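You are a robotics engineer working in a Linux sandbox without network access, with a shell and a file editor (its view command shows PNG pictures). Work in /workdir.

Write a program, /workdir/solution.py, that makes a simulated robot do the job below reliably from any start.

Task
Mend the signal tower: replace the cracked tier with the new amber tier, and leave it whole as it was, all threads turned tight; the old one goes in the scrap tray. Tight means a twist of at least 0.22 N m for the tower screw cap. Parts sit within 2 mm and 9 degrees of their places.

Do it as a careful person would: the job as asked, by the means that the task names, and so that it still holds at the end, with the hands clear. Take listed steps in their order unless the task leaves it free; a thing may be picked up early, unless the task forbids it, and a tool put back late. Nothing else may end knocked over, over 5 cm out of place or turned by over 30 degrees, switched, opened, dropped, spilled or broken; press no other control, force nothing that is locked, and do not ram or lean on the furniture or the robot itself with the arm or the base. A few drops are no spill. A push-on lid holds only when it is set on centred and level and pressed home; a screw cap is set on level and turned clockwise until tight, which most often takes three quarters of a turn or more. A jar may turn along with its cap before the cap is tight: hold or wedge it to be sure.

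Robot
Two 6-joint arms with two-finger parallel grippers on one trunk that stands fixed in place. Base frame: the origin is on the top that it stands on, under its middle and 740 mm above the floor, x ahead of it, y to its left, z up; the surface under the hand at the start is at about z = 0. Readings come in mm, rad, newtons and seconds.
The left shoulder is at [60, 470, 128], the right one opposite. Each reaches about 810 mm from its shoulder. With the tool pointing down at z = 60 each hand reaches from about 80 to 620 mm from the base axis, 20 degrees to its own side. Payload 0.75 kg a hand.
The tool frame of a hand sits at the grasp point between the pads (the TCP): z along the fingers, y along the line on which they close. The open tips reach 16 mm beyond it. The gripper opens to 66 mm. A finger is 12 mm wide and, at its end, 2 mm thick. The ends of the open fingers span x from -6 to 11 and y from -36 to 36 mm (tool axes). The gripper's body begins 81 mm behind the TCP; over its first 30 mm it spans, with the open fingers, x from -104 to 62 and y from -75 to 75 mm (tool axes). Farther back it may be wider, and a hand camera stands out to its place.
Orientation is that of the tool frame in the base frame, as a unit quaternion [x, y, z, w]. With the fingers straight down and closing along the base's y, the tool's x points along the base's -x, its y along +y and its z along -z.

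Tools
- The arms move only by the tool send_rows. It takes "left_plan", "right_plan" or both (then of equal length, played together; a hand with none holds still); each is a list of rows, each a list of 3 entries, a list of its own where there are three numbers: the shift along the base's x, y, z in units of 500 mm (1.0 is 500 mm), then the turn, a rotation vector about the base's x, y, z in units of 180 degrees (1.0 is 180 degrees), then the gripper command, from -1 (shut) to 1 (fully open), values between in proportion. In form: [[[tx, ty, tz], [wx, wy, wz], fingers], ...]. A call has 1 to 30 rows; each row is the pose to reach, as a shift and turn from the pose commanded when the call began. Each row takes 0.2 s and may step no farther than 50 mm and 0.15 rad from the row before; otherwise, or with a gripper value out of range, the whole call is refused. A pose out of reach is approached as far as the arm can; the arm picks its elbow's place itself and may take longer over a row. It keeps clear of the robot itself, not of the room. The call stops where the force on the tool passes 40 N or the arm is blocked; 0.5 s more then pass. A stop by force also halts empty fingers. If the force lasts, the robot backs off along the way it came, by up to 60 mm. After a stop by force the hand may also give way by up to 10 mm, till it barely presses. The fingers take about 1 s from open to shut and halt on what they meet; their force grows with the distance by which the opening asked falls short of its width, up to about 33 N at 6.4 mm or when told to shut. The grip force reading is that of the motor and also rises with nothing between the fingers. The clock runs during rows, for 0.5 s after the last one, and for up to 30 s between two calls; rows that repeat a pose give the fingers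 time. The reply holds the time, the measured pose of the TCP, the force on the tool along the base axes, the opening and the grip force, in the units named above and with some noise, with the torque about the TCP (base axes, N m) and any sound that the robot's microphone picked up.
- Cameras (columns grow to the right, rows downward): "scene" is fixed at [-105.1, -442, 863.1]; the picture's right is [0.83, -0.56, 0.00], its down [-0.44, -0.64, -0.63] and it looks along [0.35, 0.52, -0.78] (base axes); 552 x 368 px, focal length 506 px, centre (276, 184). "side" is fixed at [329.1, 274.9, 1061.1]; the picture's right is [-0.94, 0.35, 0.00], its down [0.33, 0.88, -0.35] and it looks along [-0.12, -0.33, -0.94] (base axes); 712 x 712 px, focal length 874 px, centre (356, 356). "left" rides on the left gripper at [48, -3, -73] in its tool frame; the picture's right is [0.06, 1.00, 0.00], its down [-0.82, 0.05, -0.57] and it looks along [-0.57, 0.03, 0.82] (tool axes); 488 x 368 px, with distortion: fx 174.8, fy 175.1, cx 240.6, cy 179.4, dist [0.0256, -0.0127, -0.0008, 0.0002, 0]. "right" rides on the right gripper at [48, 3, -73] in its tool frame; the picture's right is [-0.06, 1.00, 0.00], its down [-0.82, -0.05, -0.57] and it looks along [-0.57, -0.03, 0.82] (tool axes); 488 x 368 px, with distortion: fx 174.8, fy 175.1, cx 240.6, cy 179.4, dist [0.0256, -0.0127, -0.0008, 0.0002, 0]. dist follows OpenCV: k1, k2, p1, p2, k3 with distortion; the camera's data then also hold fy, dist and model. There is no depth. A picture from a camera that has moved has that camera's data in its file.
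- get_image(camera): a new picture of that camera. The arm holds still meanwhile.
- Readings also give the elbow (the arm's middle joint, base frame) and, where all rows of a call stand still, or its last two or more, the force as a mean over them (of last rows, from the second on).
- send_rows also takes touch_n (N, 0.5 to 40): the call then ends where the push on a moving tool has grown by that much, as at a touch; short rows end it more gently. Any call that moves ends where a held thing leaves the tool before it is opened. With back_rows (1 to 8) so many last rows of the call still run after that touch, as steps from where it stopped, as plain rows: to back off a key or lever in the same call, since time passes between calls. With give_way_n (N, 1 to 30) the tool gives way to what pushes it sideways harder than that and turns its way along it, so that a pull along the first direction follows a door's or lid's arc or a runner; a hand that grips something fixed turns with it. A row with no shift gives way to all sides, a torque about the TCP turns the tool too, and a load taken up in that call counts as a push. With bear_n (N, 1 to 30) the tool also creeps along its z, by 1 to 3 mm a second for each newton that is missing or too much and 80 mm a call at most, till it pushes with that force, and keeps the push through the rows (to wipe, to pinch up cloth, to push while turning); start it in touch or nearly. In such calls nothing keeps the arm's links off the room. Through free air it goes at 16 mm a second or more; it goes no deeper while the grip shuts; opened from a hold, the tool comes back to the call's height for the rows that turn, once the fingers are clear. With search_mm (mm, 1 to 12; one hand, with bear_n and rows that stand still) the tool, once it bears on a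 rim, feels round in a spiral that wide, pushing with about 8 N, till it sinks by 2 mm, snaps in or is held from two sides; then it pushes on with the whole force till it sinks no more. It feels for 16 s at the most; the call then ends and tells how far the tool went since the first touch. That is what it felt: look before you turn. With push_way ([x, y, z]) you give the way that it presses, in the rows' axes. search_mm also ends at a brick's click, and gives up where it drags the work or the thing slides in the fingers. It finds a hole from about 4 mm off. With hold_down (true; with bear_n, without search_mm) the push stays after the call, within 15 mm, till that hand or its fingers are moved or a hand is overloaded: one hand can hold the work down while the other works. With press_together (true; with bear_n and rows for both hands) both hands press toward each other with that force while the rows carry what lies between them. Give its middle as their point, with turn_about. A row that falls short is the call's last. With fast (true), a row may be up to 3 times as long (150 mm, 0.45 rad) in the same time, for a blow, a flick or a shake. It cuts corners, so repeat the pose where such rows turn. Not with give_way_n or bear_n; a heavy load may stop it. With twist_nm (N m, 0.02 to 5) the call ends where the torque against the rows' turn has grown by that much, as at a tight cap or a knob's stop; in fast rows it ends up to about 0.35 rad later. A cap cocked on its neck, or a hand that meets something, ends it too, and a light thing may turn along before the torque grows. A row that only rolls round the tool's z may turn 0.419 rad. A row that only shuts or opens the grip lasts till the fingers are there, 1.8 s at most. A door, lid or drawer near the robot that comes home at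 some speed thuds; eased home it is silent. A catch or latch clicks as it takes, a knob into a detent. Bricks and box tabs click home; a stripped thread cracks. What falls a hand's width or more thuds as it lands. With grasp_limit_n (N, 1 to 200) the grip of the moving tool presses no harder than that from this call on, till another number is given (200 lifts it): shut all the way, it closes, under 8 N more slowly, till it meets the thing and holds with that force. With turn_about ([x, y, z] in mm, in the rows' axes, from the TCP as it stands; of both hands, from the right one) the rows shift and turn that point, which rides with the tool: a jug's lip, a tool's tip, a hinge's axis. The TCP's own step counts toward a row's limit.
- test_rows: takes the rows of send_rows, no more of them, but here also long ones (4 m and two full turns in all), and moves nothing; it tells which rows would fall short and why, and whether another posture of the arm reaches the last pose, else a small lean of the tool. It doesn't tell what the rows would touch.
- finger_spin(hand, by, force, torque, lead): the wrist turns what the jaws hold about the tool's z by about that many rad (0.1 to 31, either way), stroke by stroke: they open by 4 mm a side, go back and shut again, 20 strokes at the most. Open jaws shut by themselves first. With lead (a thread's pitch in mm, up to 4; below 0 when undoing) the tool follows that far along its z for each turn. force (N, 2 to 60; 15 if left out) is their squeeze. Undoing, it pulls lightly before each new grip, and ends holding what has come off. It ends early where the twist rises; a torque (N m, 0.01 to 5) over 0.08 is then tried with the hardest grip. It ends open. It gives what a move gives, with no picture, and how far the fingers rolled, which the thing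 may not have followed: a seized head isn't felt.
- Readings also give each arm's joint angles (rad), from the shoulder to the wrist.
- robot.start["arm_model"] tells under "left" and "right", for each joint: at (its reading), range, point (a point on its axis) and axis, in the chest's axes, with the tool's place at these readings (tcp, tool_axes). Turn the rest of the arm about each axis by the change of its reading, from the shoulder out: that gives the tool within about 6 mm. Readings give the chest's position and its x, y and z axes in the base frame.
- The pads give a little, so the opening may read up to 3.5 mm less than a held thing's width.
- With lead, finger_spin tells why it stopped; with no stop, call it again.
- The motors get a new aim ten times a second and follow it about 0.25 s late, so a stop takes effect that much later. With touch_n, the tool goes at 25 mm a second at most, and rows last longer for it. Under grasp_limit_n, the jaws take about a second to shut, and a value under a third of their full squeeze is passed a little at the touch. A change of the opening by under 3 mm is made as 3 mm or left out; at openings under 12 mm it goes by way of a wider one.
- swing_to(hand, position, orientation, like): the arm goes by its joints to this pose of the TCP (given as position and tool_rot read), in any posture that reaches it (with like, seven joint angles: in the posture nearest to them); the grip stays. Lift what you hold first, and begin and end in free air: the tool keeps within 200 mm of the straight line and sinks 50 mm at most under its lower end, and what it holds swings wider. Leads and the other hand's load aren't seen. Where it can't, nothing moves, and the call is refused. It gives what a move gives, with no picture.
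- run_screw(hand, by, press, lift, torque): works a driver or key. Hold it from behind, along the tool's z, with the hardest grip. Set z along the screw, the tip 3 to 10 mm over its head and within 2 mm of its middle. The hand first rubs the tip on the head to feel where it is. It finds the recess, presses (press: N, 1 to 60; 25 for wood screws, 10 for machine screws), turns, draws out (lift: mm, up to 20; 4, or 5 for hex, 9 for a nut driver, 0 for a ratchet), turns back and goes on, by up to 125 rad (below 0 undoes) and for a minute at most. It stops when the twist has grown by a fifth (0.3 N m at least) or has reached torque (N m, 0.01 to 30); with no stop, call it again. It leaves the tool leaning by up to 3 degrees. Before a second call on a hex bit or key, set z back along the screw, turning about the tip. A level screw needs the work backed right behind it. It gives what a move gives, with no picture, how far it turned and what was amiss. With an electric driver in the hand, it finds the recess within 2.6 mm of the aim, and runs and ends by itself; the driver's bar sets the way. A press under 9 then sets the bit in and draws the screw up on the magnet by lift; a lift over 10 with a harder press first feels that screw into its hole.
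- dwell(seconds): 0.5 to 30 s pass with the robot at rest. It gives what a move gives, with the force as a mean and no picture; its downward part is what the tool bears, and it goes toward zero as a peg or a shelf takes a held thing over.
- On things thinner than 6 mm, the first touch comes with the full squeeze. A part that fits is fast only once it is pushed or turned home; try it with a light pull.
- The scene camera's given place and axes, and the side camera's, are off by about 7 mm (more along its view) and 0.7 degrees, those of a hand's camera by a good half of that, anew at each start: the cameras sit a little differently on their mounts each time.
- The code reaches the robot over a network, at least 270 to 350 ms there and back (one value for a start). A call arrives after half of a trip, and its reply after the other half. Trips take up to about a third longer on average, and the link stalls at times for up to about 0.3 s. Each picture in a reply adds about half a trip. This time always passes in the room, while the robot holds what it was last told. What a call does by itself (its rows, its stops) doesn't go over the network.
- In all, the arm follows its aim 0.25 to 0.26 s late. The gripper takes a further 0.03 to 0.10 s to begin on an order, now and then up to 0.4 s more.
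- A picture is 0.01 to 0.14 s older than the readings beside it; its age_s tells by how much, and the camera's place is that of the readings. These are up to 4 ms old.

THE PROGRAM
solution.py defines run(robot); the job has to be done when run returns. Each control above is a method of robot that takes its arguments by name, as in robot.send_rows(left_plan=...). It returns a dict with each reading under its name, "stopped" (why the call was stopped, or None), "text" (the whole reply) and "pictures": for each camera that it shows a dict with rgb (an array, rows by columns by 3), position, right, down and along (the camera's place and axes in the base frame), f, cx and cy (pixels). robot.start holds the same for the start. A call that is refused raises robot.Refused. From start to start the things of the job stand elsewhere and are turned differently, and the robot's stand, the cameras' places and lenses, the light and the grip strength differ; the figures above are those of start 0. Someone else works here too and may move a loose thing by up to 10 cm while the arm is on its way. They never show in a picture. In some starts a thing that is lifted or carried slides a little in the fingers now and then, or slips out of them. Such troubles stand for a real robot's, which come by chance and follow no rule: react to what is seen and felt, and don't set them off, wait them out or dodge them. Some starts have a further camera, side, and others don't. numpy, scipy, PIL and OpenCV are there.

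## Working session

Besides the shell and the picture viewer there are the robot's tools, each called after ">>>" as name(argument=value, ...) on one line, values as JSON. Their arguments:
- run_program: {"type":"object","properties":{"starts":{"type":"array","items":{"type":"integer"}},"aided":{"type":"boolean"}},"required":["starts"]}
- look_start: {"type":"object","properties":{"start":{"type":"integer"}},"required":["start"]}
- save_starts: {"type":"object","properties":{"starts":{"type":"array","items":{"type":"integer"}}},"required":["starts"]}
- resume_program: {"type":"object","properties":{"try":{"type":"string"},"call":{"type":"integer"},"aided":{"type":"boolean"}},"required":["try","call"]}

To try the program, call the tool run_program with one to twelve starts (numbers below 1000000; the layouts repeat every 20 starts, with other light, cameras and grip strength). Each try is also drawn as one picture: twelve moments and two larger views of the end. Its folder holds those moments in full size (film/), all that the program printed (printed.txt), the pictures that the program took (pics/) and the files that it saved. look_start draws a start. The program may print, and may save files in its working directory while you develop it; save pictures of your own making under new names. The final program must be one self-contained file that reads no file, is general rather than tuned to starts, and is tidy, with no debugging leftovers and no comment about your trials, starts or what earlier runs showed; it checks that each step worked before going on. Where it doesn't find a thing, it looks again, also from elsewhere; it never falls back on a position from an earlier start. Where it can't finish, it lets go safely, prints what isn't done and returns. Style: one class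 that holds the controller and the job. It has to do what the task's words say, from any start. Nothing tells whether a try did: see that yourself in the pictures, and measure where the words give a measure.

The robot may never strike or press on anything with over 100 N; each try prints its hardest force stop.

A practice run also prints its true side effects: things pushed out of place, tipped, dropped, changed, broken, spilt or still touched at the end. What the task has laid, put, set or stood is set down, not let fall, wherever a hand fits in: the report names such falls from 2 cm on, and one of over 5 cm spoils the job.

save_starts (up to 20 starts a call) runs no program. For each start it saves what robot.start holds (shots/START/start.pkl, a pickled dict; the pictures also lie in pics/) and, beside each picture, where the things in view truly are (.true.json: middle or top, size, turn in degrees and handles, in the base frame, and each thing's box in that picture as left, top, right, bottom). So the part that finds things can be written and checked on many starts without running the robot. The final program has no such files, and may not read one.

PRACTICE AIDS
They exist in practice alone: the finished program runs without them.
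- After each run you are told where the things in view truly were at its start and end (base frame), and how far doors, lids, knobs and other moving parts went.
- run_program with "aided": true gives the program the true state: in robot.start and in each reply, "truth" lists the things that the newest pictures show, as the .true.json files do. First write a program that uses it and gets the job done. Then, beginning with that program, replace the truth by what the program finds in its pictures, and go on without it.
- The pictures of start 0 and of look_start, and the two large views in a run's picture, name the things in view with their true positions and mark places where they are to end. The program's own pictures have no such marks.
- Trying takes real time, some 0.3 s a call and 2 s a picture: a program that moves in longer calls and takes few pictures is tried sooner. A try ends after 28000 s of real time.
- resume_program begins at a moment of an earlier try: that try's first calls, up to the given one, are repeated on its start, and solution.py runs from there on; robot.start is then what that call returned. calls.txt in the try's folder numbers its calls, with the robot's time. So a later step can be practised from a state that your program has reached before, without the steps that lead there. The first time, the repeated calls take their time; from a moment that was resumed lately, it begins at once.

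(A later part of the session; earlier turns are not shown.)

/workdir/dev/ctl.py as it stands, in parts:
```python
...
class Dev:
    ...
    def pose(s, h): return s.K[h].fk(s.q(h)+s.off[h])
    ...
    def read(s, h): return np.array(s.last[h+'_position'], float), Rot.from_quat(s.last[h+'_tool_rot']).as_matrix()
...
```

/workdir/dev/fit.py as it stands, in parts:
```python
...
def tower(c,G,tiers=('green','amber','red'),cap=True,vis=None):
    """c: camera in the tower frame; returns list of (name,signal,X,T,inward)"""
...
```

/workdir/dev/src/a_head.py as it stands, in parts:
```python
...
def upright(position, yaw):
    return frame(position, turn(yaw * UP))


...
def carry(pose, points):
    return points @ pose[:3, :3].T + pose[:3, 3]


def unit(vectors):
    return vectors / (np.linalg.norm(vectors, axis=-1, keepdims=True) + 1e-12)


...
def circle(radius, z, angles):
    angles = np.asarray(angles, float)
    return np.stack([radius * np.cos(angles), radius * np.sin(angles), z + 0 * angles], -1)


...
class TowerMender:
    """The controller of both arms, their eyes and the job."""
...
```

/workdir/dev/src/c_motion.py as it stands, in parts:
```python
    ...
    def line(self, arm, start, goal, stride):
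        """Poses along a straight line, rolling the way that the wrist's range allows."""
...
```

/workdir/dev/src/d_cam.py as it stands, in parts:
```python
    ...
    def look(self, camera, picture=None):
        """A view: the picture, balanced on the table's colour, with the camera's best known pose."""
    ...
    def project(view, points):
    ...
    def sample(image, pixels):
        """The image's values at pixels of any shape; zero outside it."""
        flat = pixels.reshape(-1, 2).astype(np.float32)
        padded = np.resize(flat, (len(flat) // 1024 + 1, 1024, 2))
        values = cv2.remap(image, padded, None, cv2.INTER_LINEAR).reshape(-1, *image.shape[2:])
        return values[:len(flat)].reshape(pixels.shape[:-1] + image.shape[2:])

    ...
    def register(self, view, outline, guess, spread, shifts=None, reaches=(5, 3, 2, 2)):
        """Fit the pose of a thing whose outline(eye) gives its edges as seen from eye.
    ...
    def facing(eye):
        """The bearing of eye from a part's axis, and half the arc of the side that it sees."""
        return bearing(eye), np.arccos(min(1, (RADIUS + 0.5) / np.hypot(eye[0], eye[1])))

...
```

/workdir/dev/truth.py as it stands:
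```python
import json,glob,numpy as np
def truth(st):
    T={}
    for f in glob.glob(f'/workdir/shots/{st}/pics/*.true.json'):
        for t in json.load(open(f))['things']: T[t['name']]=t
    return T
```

View /workdir/dev/a.png

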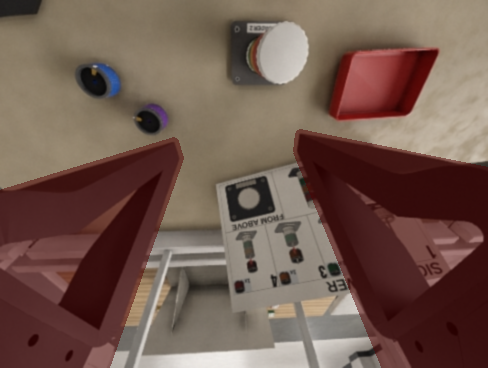

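>>> run_program(starts=[100,101,102,103,104,105,106,107,108,109], aided=true)

```text
start 100: the program ran to its end; ended at 32 s after 16 calls; force stops 0; side effects: none; picture: runs/019_start100/film.png
truly, at the start (base frame, mm): green tier middle [220.0, -50.0, 65.0], turned -90.0 degrees; amber tier middle [101.0, -24.0, 23.0], turned 144.0 degrees; red tier middle [220.0, -50.0, 145.0], turned -90.0 degrees; tower screw cap middle [220.0, -50.0, 177.0], turned -90.0 degrees; cracked tier middle [220.0, -50.0, 105.0], turned -90.0 degrees; scrap top [270.0, 190.0, 4.0], turned -87.0 degrees; scrap tray middle [270.0, 190.0, 20.0], turned -87.0 degrees; purple tier middle [330.0, -275.0, 23.0], turned -20.0 degrees; signal tower leaflet middle [551.0, 72.0, 133.0], turned -74.0 degrees; blue tier middle [260.0, -350.0, 23.0], turned -120.0 degrees
truly, at the end (base frame, mm): green tier middle [220.0, -50.0, 65.0], turned -90.0 degrees; amber tier middle [101.0, -24.0, 23.0], turned 144.0 degrees; red tier middle [220.0, -50.0, 145.0], turned -90.0 degrees; tower screw cap middle [220.0, -50.0, 177.0], turned -90.0 degrees; cracked tier middle [220.0, -50.0, 105.0], turned -90.0 degrees; scrap top [270.0, 190.0, 4.0], turned -87.0 degrees; blue tier middle [260.0, -350.0, 23.0], turned -120.0 degrees; purple tier middle [330.0, -275.0, 23.0], turned -20.0 degrees; scrap tray middle [270.0, 190.0, 20.0], turned -87.0 degrees

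start 101: the program ran to its end; ended at 34 s after 16 calls; force stops 0; side effects: none; picture: runs/019_start101/film.png
truly, at the start (base frame, mm): green tier middle [220.0, -100.0, 65.0], turned -90.0 degrees; amber tier middle [328.0, -8.0, 23.0], turned 179.0 degrees; red tier middle [220.0, -100.0, 145.0], turned -90.0 degrees; tower screw cap middle [220.0, -100.0, 177.0], turned -90.0 degrees; cracked tier middle [220.0, -100.0, 105.0], turned -90.0 degrees; scrap top [270.0, 140.0, 4.0], turned -87.0 degrees; scrap tray middle [270.0, 140.0, 20.0], turned -87.0 degrees; signal tower leaflet middle [557.0, 120.0, 133.0], turned -106.0 degrees; purple tier middle [330.0, -325.0, 23.0], turned -20.0 degrees; blue tier middle [260.0, -400.0, 23.0], turned -120.0 degrees
truly, at the end (base frame, mm): green tier middle [220.0, -100.0, 65.0], turned -90.0 degrees; amber tier middle [328.0, -8.0, 23.0], turned 179.0 degrees; red tier middle [220.0, -100.0, 145.0], turned -90.0 degrees; tower screw cap middle [220.0, -100.0, 177.0], turned -90.0 degrees; cracked tier middle [220.0, -100.0, 105.0], turned -90.0 degrees; scrap top [270.0, 140.0, 4.0], turned -87.0 degrees; blue tier middle [260.0, -400.0, 23.0], turned -120.0 degrees; purple tier middle [330.0, -325.0, 23.0], turned -20.0 degrees; scrap tray middle [270.0, 140.0, 20.0], turned -87.0 degrees

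start 102: the program ran to its end; ended at 32 s after 16 calls; force stops 0; side effects: none; picture: runs/019_start102/film.png
truly, at the start (base frame, mm): green tier middle [170.0, -50.0, 65.0], turned -90.0 degrees; amber tier middle [173.0, -144.0, 23.0], turned 23.0 degrees; red tier middle [170.0, -50.0, 145.0], turned -90.0 degrees; tower screw cap middle [170.0, -50.0, 177.0], turned -90.0 degrees; cracked tier middle [170.0, -50.0, 105.0], turned -90.0 degrees; scrap top [220.0, 190.0, 4.0], turned -87.0 degrees; signal tower leaflet middle [494.0, 107.0, 133.0], turned -106.0 degrees; scrap tray middle [220.0, 190.0, 20.0], turned -87.0 degrees; purple tier middle [280.0, -275.0, 23.0], turned -20.0 degrees; blue tier middle [210.0, -350.0, 23.0], turned -120.0 degrees
truly, at the end (base frame, mm): green tier middle [170.0, -50.0, 65.0], turned -90.0 degrees; amber tier middle [173.0, -144.0, 23.0], turned 23.0 degrees; red tier middle [170.0, -50.0, 145.0], turned -90.0 degrees; tower screw cap middle [170.0, -50.0, 177.0], turned -90.0 degrees; cracked tier middle [170.0, -50.0, 105.0], turned -90.0 degrees; scrap top [220.0, 190.0, 4.0], turned -87.0 degrees; blue tier middle [210.0, -350.0, 23.0], turned -120.0 degrees; purple tier middle [280.0, -275.0, 23.0], turned -20.0 degrees; scrap tray middle [220.0, 190.0, 20.0], turned -87.0 degrees; signal tower leaflet middle [494.0, 107.0, 133.0], turned -106.0 degrees

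start 103: the program ran to its end; ended at 31 s after 16 calls; force stops 0; side effects: none; picture: runs/019_start103/film.png
truly, at the start (base frame, mm): green tier middle [120.0, -50.0, 65.0], turned -90.0 degrees; amber tier middle [247.0, -53.0, 23.0], turned -155.0 degrees; red tier middle [120.0, -50.0, 145.0], turned -90.0 degrees; tower screw cap middle [120.0, -50.0, 177.0], turned -90.0 degrees; cracked tier middle [120.0, -50.0, 105.0], turned -90.0 degrees; scrap top [170.0, 190.0, 4.0], turned -87.0 degrees; purple tier middle [230.0, -275.0, 23.0], turned -20.0 degrees; signal tower leaflet middle [415.0, 193.0, 133.0], turned -92.0 degrees; blue tier middle [160.0, -350.0, 23.0], turned -120.0 degrees; scrap tray middle [170.0, 190.0, 20.0], turned -87.0 degrees
truly, at the end (base frame, mm): green tier middle [120.0, -50.0, 65.0], turned -90.0 degrees; amber tier middle [247.0, -53.0, 23.0], turned -155.0 degrees; red tier middle [120.0, -50.0, 145.0], turned -90.0 degrees; tower screw cap middle [120.0, -50.0, 177.0], turned -90.0 degrees; cracked tier middle [120.0, -50.0, 105.0], turned -90.0 degrees; scrap top [170.0, 190.0, 4.0], turned -87.0 degrees; purple tier middle [230.0, -275.0, 23.0], turned -20.0 degrees; blue tier middle [160.0, -350.0, 23.0], turned -120.0 degrees; signal tower leaflet middle [415.0, 193.0, 133.0], turned -92.0 degrees; scrap tray middle [170.0, 190.0, 20.0], turned -87.0 degrees

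start 104: the program ran to its end; ended at 33 s after 16 calls; force stops 0; side effects: none; picture: runs/019_start104/film.png
truly, at the start (base frame, mm): green tier middle [320.0, -100.0, 65.0], turned -90.0 degrees; amber tier middle [127.0, -135.0, 23.0], turned 139.0 degrees; red tier middle [320.0, -100.0, 145.0], turned -90.0 degrees; tower screw cap middle [320.0, -100.0, 177.0], turned -90.0 degrees; cracked tier middle [320.0, -100.0, 105.0], turned -90.0 degrees; scrap top [370.0, 140.0, 4.0], turned -87.0 degrees; purple tier middle [430.0, -325.0, 23.0], turned -20.0 degrees; blue tier middle [360.0, -400.0, 23.0], turned -120.0 degrees
truly, at the end (base frame, mm): green tier middle [320.0, -100.0, 65.0], turned -90.0 degrees; amber tier middle [127.0, -135.0, 23.0], turned 139.0 degrees; red tier middle [320.0, -100.0, 145.0], turned -90.0 degrees; tower screw cap middle [320.0, -100.0, 177.0], turned -90.0 degrees; cracked tier middle [320.0, -100.0, 105.0], turned -90.0 degrees; scrap top [370.0, 140.0, 4.0], turned -87.0 degrees; blue tier middle [360.0, -400.0, 23.0], turned -120.0 degrees; purple tier middle [430.0, -325.0, 23.0], turned -20.0 degrees; scrap tray middle [370.0, 140.0, 20.0], turned -87.0 degrees

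start 105: the program ran to its end; ended at 32 s after 16 calls; force stops 0; side effects: none; picture: runs/019_start105/film.png
truly, at the start (base frame, mm): green tier middle [320.0, 50.0, 65.0], turned -90.0 degrees; amber tier middle [169.0, 21.0, 23.0], turned 158.0 degrees; red tier middle [320.0, 50.0, 145.0], turned -90.0 degrees; tower screw cap middle [320.0, 50.0, 177.0], turned -90.0 degrees; cracked tier middle [320.0, 50.0, 105.0], turned -90.0 degrees; scrap top [370.0, 290.0, 4.0], turned -87.0 degrees; scrap tray middle [370.0, 290.0, 20.0], turned -87.0 degrees; blue tier middle [360.0, -250.0, 23.0], turned -120.0 degrees; signal tower leaflet middle [610.0, 254.0, 133.0], turned -97.0 degrees; purple tier middle [430.0, -175.0, 23.0], turned -20.0 degrees
truly, at the end (base frame, mm): green tier middle [320.0, 50.0, 65.0], turned -90.0 degrees; amber tier middle [169.0, 21.0, 23.0], turned 158.0 degrees; red tier middle [320.0, 50.0, 145.0], turned -90.0 degrees; tower screw cap middle [320.0, 50.0, 177.0], turned -90.0 degrees; cracked tier middle [320.0, 50.0, 105.0], turned -90.0 degrees; scrap top [370.0, 290.0, 4.0], turned -87.0 degrees; blue tier middle [360.0, -250.0, 23.0], turned -120.0 degrees; scrap tray middle [370.0, 290.0, 20.0], turned -87.0 degrees; purple tier middle [430.0, -175.0, 23.0], turned -20.0 degrees

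start 106: the program ran to its end; ended at 34 s after 16 calls; force stops 0; side effects: none; picture: runs/019_start106/film.png
truly, at the start (base frame, mm): green tier middle [270.0, -50.0, 65.0], turned -90.0 degrees; amber tier middle [142.0, -156.0, 23.0], turned -87.0 degrees; red tier middle [270.0, -50.0, 145.0], turned -90.0 degrees; tower screw cap middle [270.0, -50.0, 177.0], turned -90.0 degrees; cracked tier middle [270.0, -50.0, 105.0], turned -90.0 degrees; scrap top [320.0, 190.0, 4.0], turned -87.0 degrees; purple tier middle [380.0, -275.0, 23.0], turned -20.0 degrees; blue tier middle [310.0, -350.0, 23.0], turned -120.0 degrees; scrap tray middle [320.0, 190.0, 20.0], turned -87.0 degrees
truly, at the end (base frame, mm): green tier middle [270.0, -50.0, 65.0], turned -90.0 degrees; amber tier middle [142.0, -156.0, 23.0], turned -87.0 degrees; red tier middle [270.0, -50.0, 145.0], turned -90.0 degrees; tower screw cap middle [270.0, -50.0, 177.0], turned -90.0 degrees; cracked tier middle [270.0, -50.0, 105.0], turned -90.0 degrees; scrap top [320.0, 190.0, 4.0], turned -87.0 degrees; blue tier middle [310.0, -350.0, 23.0], turned -120.0 degrees; purple tier middle [380.0, -275.0, 23.0], turned -20.0 degrees; scrap tray middle [320.0, 190.0, 20.0], turned -87.0 degrees

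start 107: the program ran to its end; ended at 33 s after 16 calls; force stops 0; side effects: none; picture: runs/019_start107/film.png
truly, at the start (base frame, mm): green tier middle [220.0, 100.0, 65.0], turned -90.0 degrees; amber tier middle [110.0, 74.0, 23.0], turned 57.0 degrees; red tier middle [220.0, 100.0, 145.0], turned -90.0 degrees; tower screw cap middle [220.0, 100.0, 177.0], turned -90.0 degrees; cracked tier middle [220.0, 100.0, 105.0], turned -90.0 degrees; scrap top [270.0, 340.0, 4.0], turned -87.0 degrees; scrap tray middle [270.0, 340.0, 20.0], turned -87.0 degrees; signal tower leaflet middle [478.0, 300.0, 133.0], turned -84.0 degrees; blue tier middle [260.0, -200.0, 23.0], turned -120.0 degrees
truly, at the end (base frame, mm): green tier middle [220.0, 100.0, 65.0], turned -90.0 degrees; amber tier middle [110.0, 74.0, 23.0], turned 57.0 degrees; red tier middle [220.0, 100.0, 145.0], turned -90.0 degrees; tower screw cap middle [220.0, 100.0, 177.0], turned -90.0 degrees; cracked tier middle [220.0, 100.0, 105.0], turned -90.0 degrees; scrap top [270.0, 340.0, 4.0], turned -87.0 degrees; scrap tray middle [270.0, 340.0, 20.0], turned -87.0 degrees; blue tier middle [260.0, -200.0, 23.0], turned -120.0 degrees; signal tower leaflet middle [478.0, 300.0, 133.0], turned -84.0 degrees; purple tier middle [330.0, -125.0, 23.0], turned -20.0 degrees

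start 108: the program ran to its end; ended at 30 s after 16 calls; force stops 0; side effects: none; picture: runs/019_start108/film.png
truly, at the start (base frame, mm): green tier middle [170.0, 0.0, 65.0], turned -90.0 degrees; amber tier middle [96.0, -84.0, 23.0], turned 91.0 degrees; red tier middle [170.0, 0.0, 145.0], turned -90.0 degrees; tower screw cap middle [170.0, 0.0, 177.0], turned -90.0 degrees; cracked tier middle [170.0, 0.0, 105.0], turned -90.0 degrees; scrap top [220.0, 240.0, 4.0], turned -87.0 degrees; signal tower leaflet middle [471.0, 309.0, 133.0], turned -86.0 degrees; scrap tray middle [220.0, 240.0, 20.0], turned -87.0 degrees; blue tier middle [210.0, -300.0, 23.0], turned -120.0 degrees; purple tier middle [280.0, -225.0, 23.0], turned -20.0 degrees
truly, at the end (base frame, mm): green tier middle [170.0, 0.0, 65.0], turned -90.0 degrees; amber tier middle [96.0, -84.0, 23.0], turned 91.0 degrees; red tier middle [170.0, 0.0, 145.0], turned -90.0 degrees; tower screw cap middle [170.0, 0.0, 177.0], turned -90.0 degrees; cracked tier middle [170.0, 0.0, 105.0], turned -90.0 degrees; scrap top [220.0, 240.0, 4.0], turned -87.0 degrees; blue tier middle [210.0, -300.0, 23.0], turned -120.0 degrees; purple tier middle [280.0, -225.0, 23.0], turned -20.0 degrees; scrap tray middle [220.0, 240.0, 20.0], turned -87.0 degrees; signal tower leaflet middle [471.0, 309.0, 133.0], turned -86.0 degrees

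start 109: the program ran to its end; ended at 33 s after 16 calls; force stops 0; side effects: none; picture: runs/019_start109/film.png
truly, at the start (base frame, mm): green tier middle [320.0, 0.0, 65.0], turned -90.0 degrees; amber tier middle [360.0, -128.0, 23.0], turned 73.0 degrees; red tier middle [320.0, 0.0, 145.0], turned -90.0 degrees; tower screw cap middle [320.0, 0.0, 177.0], turned -90.0 degrees; cracked tier middle [320.0, 0.0, 105.0], turned -90.0 degrees; scrap top [370.0, 240.0, 4.0], turned -87.0 degrees; scrap tray middle [370.0, 240.0, 20.0], turned -87.0 degrees; purple tier middle [430.0, -225.0, 23.0], turned -20.0 degrees; blue tier middle [360.0, -300.0, 23.0], turned -120.0 degrees
truly, at the end (base frame, mm): green tier middle [320.0, 0.0, 65.0], turned -90.0 degrees; amber tier middle [360.0, -128.0, 23.0], turned 73.0 degrees; red tier middle [320.0, 0.0, 145.0], turned -90.0 degrees; tower screw cap middle [320.0, 0.0, 177.0], turned -90.0 degrees; cracked tier middle [320.0, 0.0, 105.0], turned -90.0 degrees; scrap top [370.0, 240.0, 4.0], turned -87.0 degrees; blue tier middle [360.0, -300.0, 23.0], turned -120.0 degrees; scrap tray middle [370.0, 240.0, 20.0], turned -87.0 degrees; purple tier middle [430.0, -225.0, 23.0], turned -20.0 degrees
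```

>>> run_program(starts=[110,111,112,113,114,115,116,117,118,119], aided=true)

```text
start 110: the program ran to its end; ended at 31 s after 16 calls; force stops 0; side effects: none; picture: runs/020_start110/film.png
truly, at the start (base frame, mm): green tier middle [120.0, -50.0, 65.0], turned -90.0 degrees; amber tier middle [12.0, -179.0, 23.0], turned -76.0 degrees; red tier middle [120.0, -50.0, 145.0], turned -90.0 degrees; tower screw cap middle [120.0, -50.0, 177.0], turned -90.0 degrees; cracked tier middle [120.0, -50.0, 105.0], turned -90.0 degrees; scrap top [170.0, 190.0, 4.0], turned -87.0 degrees; purple tier middle [230.0, -275.0, 23.0], turned -20.0 degrees; blue tier middle [160.0, -350.0, 23.0], turned -120.0 degrees; signal tower leaflet middle [456.0, 149.0, 133.0], turned -73.0 degrees; scrap tray middle [170.0, 190.0, 20.0], turned -87.0 degrees
truly, at the end (base frame, mm): green tier middle [120.0, -50.0, 65.0], turned -90.0 degrees; amber tier middle [12.0, -179.0, 23.0], turned -76.0 degrees; red tier middle [120.0, -50.0, 145.0], turned -90.0 degrees; tower screw cap middle [120.0, -50.0, 177.0], turned -90.0 degrees; cracked tier middle [120.0, -50.0, 105.0], turned -90.0 degrees; scrap top [170.0, 190.0, 4.0], turned -87.0 degrees; purple tier middle [230.0, -275.0, 23.0], turned -20.0 degrees; blue tier middle [160.0, -350.0, 23.0], turned -120.0 degrees; scrap tray middle [170.0, 190.0, 20.0], turned -87.0 degrees; signal tower leaflet middle [456.0, 149.0, 133.0], turned -73.0 degrees

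start 111: the program ran to its end; ended at 32 s after 16 calls; force stops 0; side effects: none; picture: runs/020_start111/film.png
truly, at the start (base frame, mm): green tier middle [170.0, -50.0, 65.0], turned -90.0 degrees; amber tier middle [235.0, -185.0, 23.0], turned 103.0 degrees; red tier middle [170.0, -50.0, 145.0], turned -90.0 degrees; tower screw cap middle [170.0, -50.0, 177.0], turned -90.0 degrees; cracked tier middle [170.0, -50.0, 105.0], turned -90.0 degrees; scrap top [220.0, 190.0, 4.0], turned -87.0 degrees; purple tier middle [280.0, -275.0, 23.0], turned -20.0 degrees; signal tower leaflet middle [449.0, 218.0, 133.0], turned -89.0 degrees; scrap tray middle [220.0, 190.0, 20.0], turned -87.0 degrees; blue tier middle [210.0, -350.0, 23.0], turned -120.0 degrees
truly, at the end (base frame, mm): green tier middle [170.0, -50.0, 65.0], turned -90.0 degrees; amber tier middle [235.0, -185.0, 23.0], turned 103.0 degrees; red tier middle [170.0, -50.0, 145.0], turned -90.0 degrees; tower screw cap middle [170.0, -50.0, 177.0], turned -90.0 degrees; cracked tier middle [170.0, -50.0, 105.0], turned -90.0 degrees; scrap top [220.0, 190.0, 4.0], turned -87.0 degrees; blue tier middle [210.0, -350.0, 23.0], turned -120.0 degrees; purple tier middle [280.0, -275.0, 23.0], turned -20.0 degrees; signal tower leaflet middle [449.0, 218.0, 133.0], turned -89.0 degrees; scrap tray middle [220.0, 190.0, 20.0], turned -87.0 degrees

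start 112: the program ran to its end; ended at 33 s after 16 calls; force stops 0; side effects: none; picture: runs/020_start112/film.png
truly, at the start (base frame, mm): green tier middle [270.0, -50.0, 65.0], turned -90.0 degrees; amber tier middle [251.0, -149.0, 23.0], turned -175.0 degrees; red tier middle [270.0, -50.0, 145.0], turned -90.0 degrees; tower screw cap middle [270.0, -50.0, 177.0], turned -90.0 degrees; cracked tier middle [270.0, -50.0, 105.0], turned -90.0 degrees; scrap top [320.0, 190.0, 4.0], turned -87.0 degrees; scrap tray middle [320.0, 190.0, 20.0], turned -87.0 degrees; purple tier middle [380.0, -275.0, 23.0], turned -20.0 degrees; blue tier middle [310.0, -350.0, 23.0], turned -120.0 degrees; signal tower leaflet middle [622.0, 58.0, 133.0], turned -101.0 degrees
truly, at the end (base frame, mm): green tier middle [270.0, -50.0, 65.0], turned -90.0 degrees; amber tier middle [251.0, -149.0, 23.0], turned -175.0 degrees; red tier middle [270.0, -50.0, 145.0], turned -90.0 degrees; tower screw cap middle [270.0, -50.0, 177.0], turned -90.0 degrees; cracked tier middle [270.0, -50.0, 105.0], turned -90.0 degrees; scrap top [320.0, 190.0, 4.0], turned -87.0 degrees; blue tier middle [310.0, -350.0, 23.0], turned -120.0 degrees; purple tier middle [380.0, -275.0, 23.0], turned -20.0 degrees; scrap tray middle [320.0, 190.0, 20.0], turned -87.0 degrees

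start 113: the program ran to its end; ended at 33 s after 16 calls; force stops 0; side effects: none; picture: runs/020_start113/film.png
truly, at the start (base frame, mm): green tier middle [220.0, -100.0, 65.0], turned -90.0 degrees; amber tier middle [135.0, -85.0, 23.0], turned 142.0 degrees; red tier middle [220.0, -100.0, 145.0], turned -90.0 degrees; tower screw cap middle [220.0, -100.0, 177.0], turned -90.0 degrees; cracked tier middle [220.0, -100.0, 105.0], turned -90.0 degrees; scrap top [270.0, 140.0, 4.0], turned -87.0 degrees; purple tier middle [330.0, -325.0, 23.0], turned -20.0 degrees; blue tier middle [260.0, -400.0, 23.0], turned -120.0 degrees; signal tower leaflet middle [519.0, 72.0, 133.0], turned -104.0 degrees
truly, at the end (base frame, mm): green tier middle [220.0, -100.0, 65.0], turned -90.0 degrees; amber tier middle [135.0, -85.0, 23.0], turned 142.0 degrees; red tier middle [220.0, -100.0, 145.0], turned -90.0 degrees; tower screw cap middle [220.0, -100.0, 177.0], turned -90.0 degrees; cracked tier middle [220.0, -100.0, 105.0], turned -90.0 degrees; scrap top [270.0, 140.0, 4.0], turned -87.0 degrees; blue tier middle [260.0, -400.0, 23.0], turned -120.0 degrees; purple tier middle [330.0, -325.0, 23.0], turned -20.0 degrees; scrap tray middle [270.0, 140.0, 20.0], turned -87.0 degrees

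start 114: the program ran to its end; ended at 33 s after 16 calls; force stops 0; side effects: none; picture: runs/020_start114/film.png
truly, at the start (base frame, mm): green tier middle [320.0, 50.0, 65.0], turned -90.0 degrees; amber tier middle [126.0, -66.0, 23.0], turned -124.0 degrees; red tier middle [320.0, 50.0, 145.0], turned -90.0 degrees; tower screw cap middle [320.0, 50.0, 177.0], turned -90.0 degrees; cracked tier middle [320.0, 50.0, 105.0], turned -90.0 degrees; scrap top [370.0, 290.0, 4.0], turned -87.0 degrees; scrap tray middle [370.0, 290.0, 20.0], turned -87.0 degrees; signal tower leaflet middle [590.0, 265.0, 133.0], turned -85.0 degrees; blue tier middle [360.0, -250.0, 23.0], turned -120.0 degrees; purple tier middle [430.0, -175.0, 23.0], turned -20.0 degrees
truly, at the end (base frame, mm): green tier middle [320.0, 50.0, 65.0], turned -90.0 degrees; amber tier middle [126.0, -66.0, 23.0], turned -124.0 degrees; red tier middle [320.0, 50.0, 145.0], turned -90.0 degrees; tower screw cap middle [320.0, 50.0, 177.0], turned -90.0 degrees; cracked tier middle [320.0, 50.0, 105.0], turned -90.0 degrees; scrap top [370.0, 290.0, 4.0], turned -87.0 degrees; scrap tray middle [370.0, 290.0, 20.0], turned -87.0 degrees; blue tier middle [360.0, -250.0, 23.0], turned -120.0 degrees; purple tier middle [430.0, -175.0, 23.0], turned -20.0 degrees; signal tower leaflet middle [590.0, 265.0, 133.0], turned -85.0 degrees

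start 115: the program ran to its end; ended at 31 s after 16 calls; force stops 0; side effects: none; picture: runs/020_start115/film.png
truly, at the start (base frame, mm): green tier middle [270.0, 0.0, 65.0], turned -90.0 degrees; amber tier middle [289.0, -116.0, 23.0], turned 32.0 degrees; red tier middle [270.0, 0.0, 145.0], turned -90.0 degrees; tower screw cap middle [270.0, 0.0, 177.0], turned -90.0 degrees; cracked tier middle [270.0, 0.0, 105.0], turned -90.0 degrees; scrap top [320.0, 240.0, 4.0], turned -87.0 degrees; scrap tray middle [320.0, 240.0, 20.0], turned -87.0 degrees; purple tier middle [380.0, -225.0, 23.0], turned -20.0 degrees; signal tower leaflet middle [534.0, 196.0, 133.0], turned -79.0 degrees; blue tier middle [310.0, -300.0, 23.0], turned -120.0 degrees
truly, at the end (base frame, mm): green tier middle [270.0, 0.0, 65.0], turned -90.0 degrees; amber tier middle [289.0, -116.0, 23.0], turned 32.0 degrees; red tier middle [270.0, 0.0, 145.0], turned -90.0 degrees; tower screw cap middle [270.0, 0.0, 177.0], turned -90.0 degrees; cracked tier middle [270.0, 0.0, 105.0], turned -90.0 degrees; scrap top [320.0, 240.0, 4.0], turned -87.0 degrees; blue tier middle [310.0, -300.0, 23.0], turned -120.0 degrees; scrap tray middle [320.0, 240.0, 20.0], turned -87.0 degrees; purple tier middle [380.0, -225.0, 23.0], turned -20.0 degrees; signal tower leaflet middle [534.0, 196.0, 133.0], turned -79.0 degrees

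start 116: the program ran to its end; ended at 33 s after 16 calls; force stops 0; side effects: none; picture: runs/020_start116/film.png
truly, at the start (base frame, mm): green tier middle [220.0, -50.0, 65.0], turned -90.0 degrees; amber tier middle [327.0, -98.0, 23.0], turned -69.0 degrees; red tier middle [220.0, -50.0, 145.0], turned -90.0 degrees; tower screw cap middle [220.0, -50.0, 177.0], turned -90.0 degrees; cracked tier middle [220.0, -50.0, 105.0], turned -90.0 degrees; scrap top [270.0, 190.0, 4.0], turned -87.0 degrees; scrap tray middle [270.0, 190.0, 20.0], turned -87.0 degrees; purple tier middle [330.0, -275.0, 23.0], turned -20.0 degrees; blue tier middle [260.0, -350.0, 23.0], turned -120.0 degrees; signal tower leaflet middle [507.0, 283.0, 133.0], turned -81.0 degrees
truly, at the end (base frame, mm): green tier middle [220.0, -50.0, 65.0], turned -90.0 degrees; amber tier middle [327.0, -98.0, 23.0], turned -69.0 degrees; red tier middle [220.0, -50.0, 145.0], turned -90.0 degrees; tower screw cap middle [220.0, -50.0, 177.0], turned -90.0 degrees; cracked tier middle [220.0, -50.0, 105.0], turned -90.0 degrees; scrap top [270.0, 190.0, 4.0], turned -87.0 degrees; blue tier middle [260.0, -350.0, 23.0], turned -120.0 degrees; purple tier middle [330.0, -275.0, 23.0], turned -20.0 degrees; scrap tray middle [270.0, 190.0, 20.0], turned -87.0 degrees; signal tower leaflet middle [507.0, 283.0, 133.0], turned -81.0 degrees

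start 117: the program ran to its end; ended at 31 s after 16 calls; force stops 0; side effects: none; picture: runs/020_start117/film.png
truly, at the start (base frame, mm): green tier middle [170.0, 50.0, 65.0], turned -90.0 degrees; amber tier middle [151.0, -153.0, 23.0], turned -38.0 degrees; red tier middle [170.0, 50.0, 145.0], turned -90.0 degrees; tower screw cap middle [170.0, 50.0, 177.0], turned -90.0 degrees; cracked tier middle [170.0, 50.0, 105.0], turned -90.0 degrees; scrap top [220.0, 290.0, 4.0], turned -87.0 degrees; signal tower leaflet middle [502.0, 223.0, 133.0], turned -92.0 degrees; scrap tray middle [220.0, 290.0, 20.0], turned -87.0 degrees; blue tier middle [210.0, -250.0, 23.0], turned -120.0 degrees; purple tier middle [280.0, -175.0, 23.0], turned -20.0 degrees
truly, at the end (base frame, mm): green tier middle [170.0, 50.0, 65.0], turned -90.0 degrees; amber tier middle [151.0, -153.0, 23.0], turned -38.0 degrees; red tier middle [170.0, 50.0, 145.0], turned -90.0 degrees; tower screw cap middle [170.0, 50.0, 177.0], turned -90.0 degrees; cracked tier middle [170.0, 50.0, 105.0], turned -90.0 degrees; scrap top [220.0, 290.0, 4.0], turned -87.0 degrees; scrap tray middle [220.0, 290.0, 20.0], turned -87.0 degrees; blue tier middle [210.0, -250.0, 23.0], turned -120.0 degrees; purple tier middle [280.0, -175.0, 23.0], turned -20.0 degrees; signal tower leaflet middle [502.0, 223.0, 133.0], turned -92.0 degrees

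start 118: the program ran to its end; ended at 33 s after 16 calls; force stops 0; side effects: none; picture: runs/020_start118/film.png
truly, at the start (base frame, mm): green tier middle [220.0, -50.0, 65.0], turned -90.0 degrees; amber tier middle [340.0, -155.0, 23.0], turned 85.0 degrees; red tier middle [220.0, -50.0, 145.0], turned -90.0 degrees; tower screw cap middle [220.0, -50.0, 177.0], turned -90.0 degrees; cracked tier middle [220.0, -50.0, 105.0], turned -90.0 degrees; scrap top [270.0, 190.0, 4.0], turned -87.0 degrees; scrap tray middle [270.0, 190.0, 20.0], turned -87.0 degrees; purple tier middle [330.0, -275.0, 23.0], turned -20.0 degrees; blue tier middle [260.0, -350.0, 23.0], turned -120.0 degrees; signal tower leaflet middle [590.0, 136.0, 133.0], turned -93.0 degrees
truly, at the end (base frame, mm): green tier middle [220.0, -50.0, 65.0], turned -90.0 degrees; amber tier middle [340.0, -155.0, 23.0], turned 85.0 degrees; red tier middle [220.0, -50.0, 145.0], turned -90.0 degrees; tower screw cap middle [220.0, -50.0, 177.0], turned -90.0 degrees; cracked tier middle [220.0, -50.0, 105.0], turned -90.0 degrees; scrap top [270.0, 190.0, 4.0], turned -87.0 degrees; blue tier middle [260.0, -350.0, 23.0], turned -120.0 degrees; purple tier middle [330.0, -275.0, 23.0], turned -20.0 degrees; scrap tray middle [270.0, 190.0, 20.0], turned -87.0 degrees

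start 119: the program ran to its end; ended at 32 s after 16 calls; force stops 0; side effects: none; picture: runs/020_start119/film.png
truly, at the start (base frame, mm): green tier middle [170.0, -100.0, 65.0], turned -90.0 degrees; amber tier middle [119.0, -241.0, 23.0], turned 96.0 degrees; red tier middle [170.0, -100.0, 145.0], turned -90.0 degrees; tower screw cap middle [170.0, -100.0, 177.0], turned -90.0 degrees; cracked tier middle [170.0, -100.0, 105.0], turned -90.0 degrees; scrap top [220.0, 140.0, 4.0], turned -87.0 degrees; purple tier middle [280.0, -325.0, 23.0], turned -20.0 degrees; blue tier middle [210.0, -400.0, 23.0], turned -120.0 degrees
truly, at the end (base frame, mm): green tier middle [170.0, -100.0, 65.0], turned -90.0 degrees; amber tier middle [119.0, -241.0, 23.0], turned 96.0 degrees; red tier middle [170.0, -100.0, 145.0], turned -90.0 degrees; tower screw cap middle [170.0, -100.0, 177.0], turned -90.0 degrees; cracked tier middle [170.0, -100.0, 105.0], turned -90.0 degrees; scrap top [220.0, 140.0, 4.0], turned -87.0 degrees; purple tier middle [280.0, -325.0, 23.0], turned -20.0 degrees; blue tier middle [210.0, -400.0, 23.0], turned -120.0 degrees; scrap tray middle [220.0, 140.0, 20.0], turned -87.0 degrees
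```

```bash
cd /workdir; python3 - <<'P'
import pickle,sys,cv2,numpy as np,glob
ims=[]
for st in (100,103,104,107,110,115,117,119):
    o=pickle.load(open(glob.glob(f'runs/0*_start{st}/log.pkl')[0],'rb'))
    if st in(100,110): print([p[0] for p in o['pics']])
    for h in ('left','right'):
        p=[p for p in o['pics'] if p[0]==h][0]
        ims.append(cv2.resize(p[2]['rgb'][...,::-1],(439,331),interpolation=cv2.INTER_AREA))
cv2.imwrite('dev/a.png',np.vstack([np.hstack(ims[r:r+4]) for r in range(0,len(ims),4)]))
print([len(pickle.load(open(f,'rb'))['start']['pictures']) for f in sorted(glob.glob('runs/0*_start1??/log.pkl'))])
P
```

```text
['scene', 'right', 'left', 'side', 'left', 'left', 'right', 'right']
['scene', 'right', 'left', 'side', 'left', 'left', 'right', 'right']
[4, 4, 4, 4, 4, 4, 4, 4, 4, 4, 4, 4, 4, 4, 4, 4, 4, 4, 4, 4]
```

View /workdir/dev/a.png

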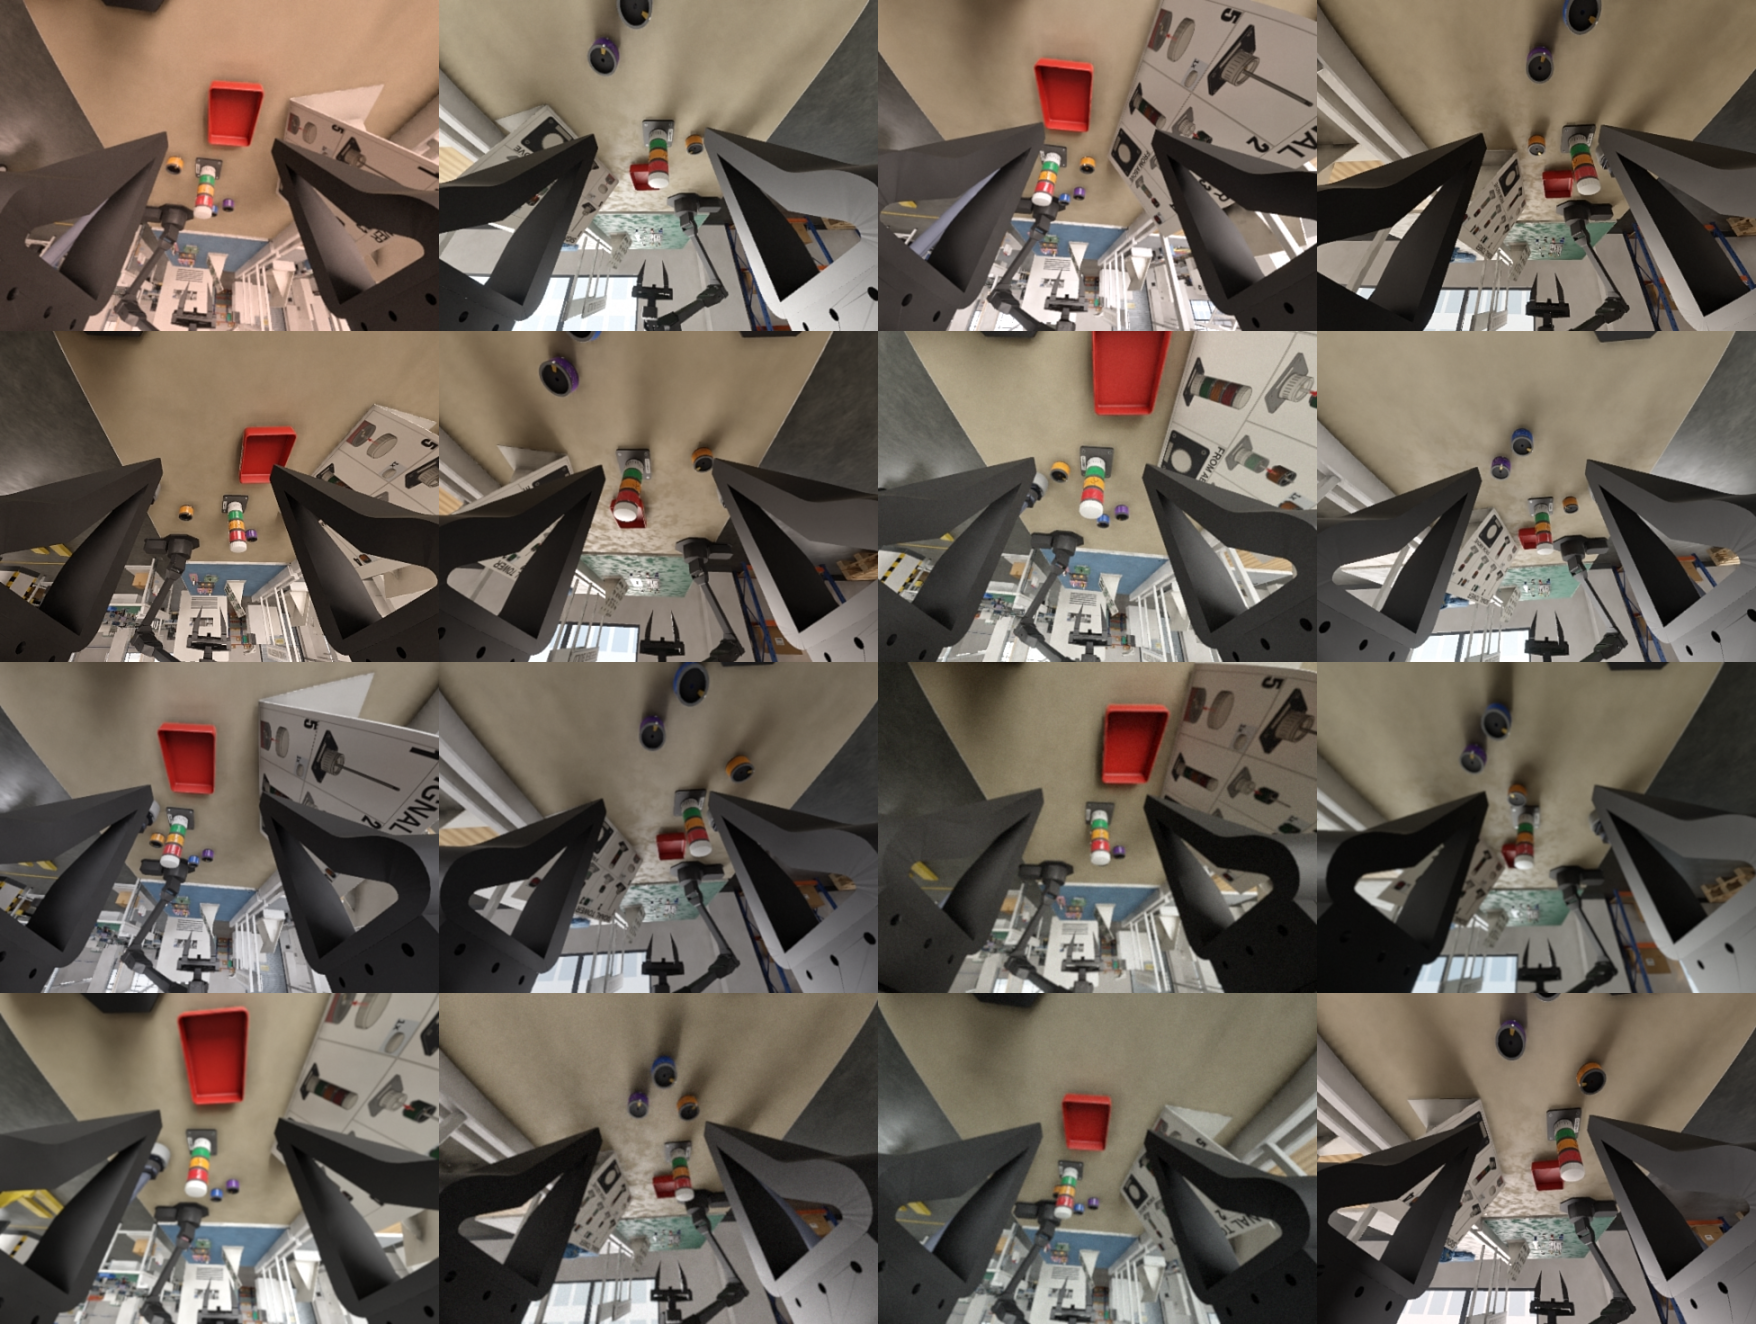

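```bash
cd /workdir; cat > dev/off.py <<'P'
import pickle,sys,glob,types,cv2,numpy as np,importlib
sys.path.insert(0,'/workdir'); sys.path.insert(0,'/workdir/dev')
np.set_printoptions(precision=2,suppress=True,linewidth=200)
from truth import truth
def load(parts):
    m=types.ModuleType('sol'); exec(compile(''.join(open(f).read() for f in parts),'sol','exec'),m.__dict__); return m
S=load(sorted(f for f in glob.glob('/workdir/dev/src/[a-x]_*.py')))
def collected(st):
    o=pickle.load(open(sorted(glob.glob(f'/workdir/runs/0[12]*_start{st}/log.pkl'))[0],'rb'))
    T=truth(st%20)
    for p in o['pics']:
        for t in p[3]: T[t['name']]=t
    return o,T
def u8(im): return np.clip(im[...,::-1],0,255).astype(np.uint8)
def sheet(ims,cols,out='/workdir/dev/a.png'):
    ims=list(ims)
    while len(ims)%cols: ims.append(ims[0]*0)
    cv2.imwrite(out,np.vstack([np.hstack(ims[r:r+cols]) for r in range(0,len(ims),cols)]))
def drawfit(m,v,pose,outline,size=300,txt=''):
    e=outline(S.carry(np.linalg.inv(pose),v.pose[:3,3])); u=m.project(v,S.carry(pose,e[:,:3]))
    c=(u.min(0)+u.max(0))/2; h=max(np.ptp(u,axis=0))/2+8; k=size/(2*h)
    A=np.array([[k,0,-k*(c[0]-h)],[0,k,-k*(c[1]-h)]]); im=cv2.warpAffine(u8(255*(v.image/255)**.75),A,(size,size),flags=cv2.INTER_CUBIC)
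    op=m.sample(v.open,u)
    for p,o in zip(u,op): cv2.circle(im,tuple(((A@np.r_[p,1])*8).astype(int).tolist()),8,(255,255,0) if o>.99 else (255,0,255),-1,cv2.LINE_AA,3)
    cv2.putText(im,txt,(3,size-6),0,.45,(0,255,255),1,cv2.LINE_AA)
    return im
P
cat > dev/c1.py <<'P'
from off import *
import matplotlib; matplotlib.use('Agg'); import matplotlib.pyplot as plt
D={}
for st in range(100,120):
    o,T=collected(st); m=S.TowerMender(types.SimpleNamespace(start=o['start']))
    c=np.array(T['red tier']['centre'])*[1,1,0]; tower=S.upright(c,np.pi); line=[]
    for cam,state,pic,_ in o['pics']:
        m.state=state; v=m.look(cam,pic)
        d=S.unit(c+[0,0,90]-v.pose[:3,3]); a=S.unit(np.cross(d,S.UP)); sh=np.mgrid[-70:71:2.5,-70:71:2.5].reshape(2,-1).T@[a,np.cross(a,d)]
        f=m.register(v,m.tower_outline,tower,[40,40,40,.07,.07,.07],sh); line.append(f.quality)
        v.pose=tower@np.linalg.inv(f.pose)@v.pose
        if f.quality<.5: continue
        L=np.log(v.image+8)-np.log(S.TABLE_COLOUR+8); F=np.dstack([L[...,0]-L[...,1],L[...,1]-L[...,2],L.mean(2)])
        def add(k,X,n=6):
            u=m.project(v,X); x=m.sample(F,u)[m.sample(v.open,u)>.99]
            if len(x): D.setdefault(k,[]).append(x[np.random.choice(len(x),n)])
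        def band(p,z):
            az,h=m.facing(v.pose[:3,3]-p); return p+S.circle(26.5,z+25,az+h*np.linspace(-.6,.6,7))
        for k,z in (('green',42),('amber',82),('red',122)): add(k,band(c,z))
        p=np.array(T['amber tier']['centre'])*[1,1,0]; add('amber2',band(p,0)); add('top',p+S.circle(10,46,np.arange(6)))
        add('cap',c+S.circle(15,186,np.arange(6)))
        add('table',c+S.circle(np.random.uniform(90,160),0,np.arange(20)),15)
        add('tray',np.array(T['scrap tray']['centre'])+np.random.uniform(-50,50,(10,3))*[1,1,0])
        if 'signal tower leaflet' in T: add('leaflet',np.array(T['signal tower leaflet']['centre'])+[-50,0,-70]+np.random.uniform(-1,1,(10,3))*[0,150,30])
    print(st,np.array(line))
fig,ax=plt.subplots(1,2,figsize=(16,8))
for k,col in dict(table='tan',green='g',amber='orange',amber2='y',red='r',tray='m',top='k',cap='c',leaflet='b').items():
    x=np.vstack(D[k]); ax[0].plot(x[:,0],x[:,1],'.',ms=3,color=col); 
    if k in('table','cap','leaflet','top'): ax[1].plot(x[:,0]+x[:,1],x[:,2],'.',ms=3,color=col)
ax[1].set_xlim(-.7,.4); ax[0].grid(); ax[1].grid(); plt.tight_layout(); plt.savefig('dev/a.png',dpi=90)
P
time python3 dev/c1.py
```

```text
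Traceback (most recent call last):
  File "/workdir/dev/c1.py", line 2, in <module>
    import matplotlib; matplotlib.use('Agg'); import matplotlib.pyplot as plt
    ^^^^^^^^^^^^^^^^^
ModuleNotFoundError: No module named 'matplotlib'

real	0m0.694s
user	0m0.598s
sys	0m0.097s
```

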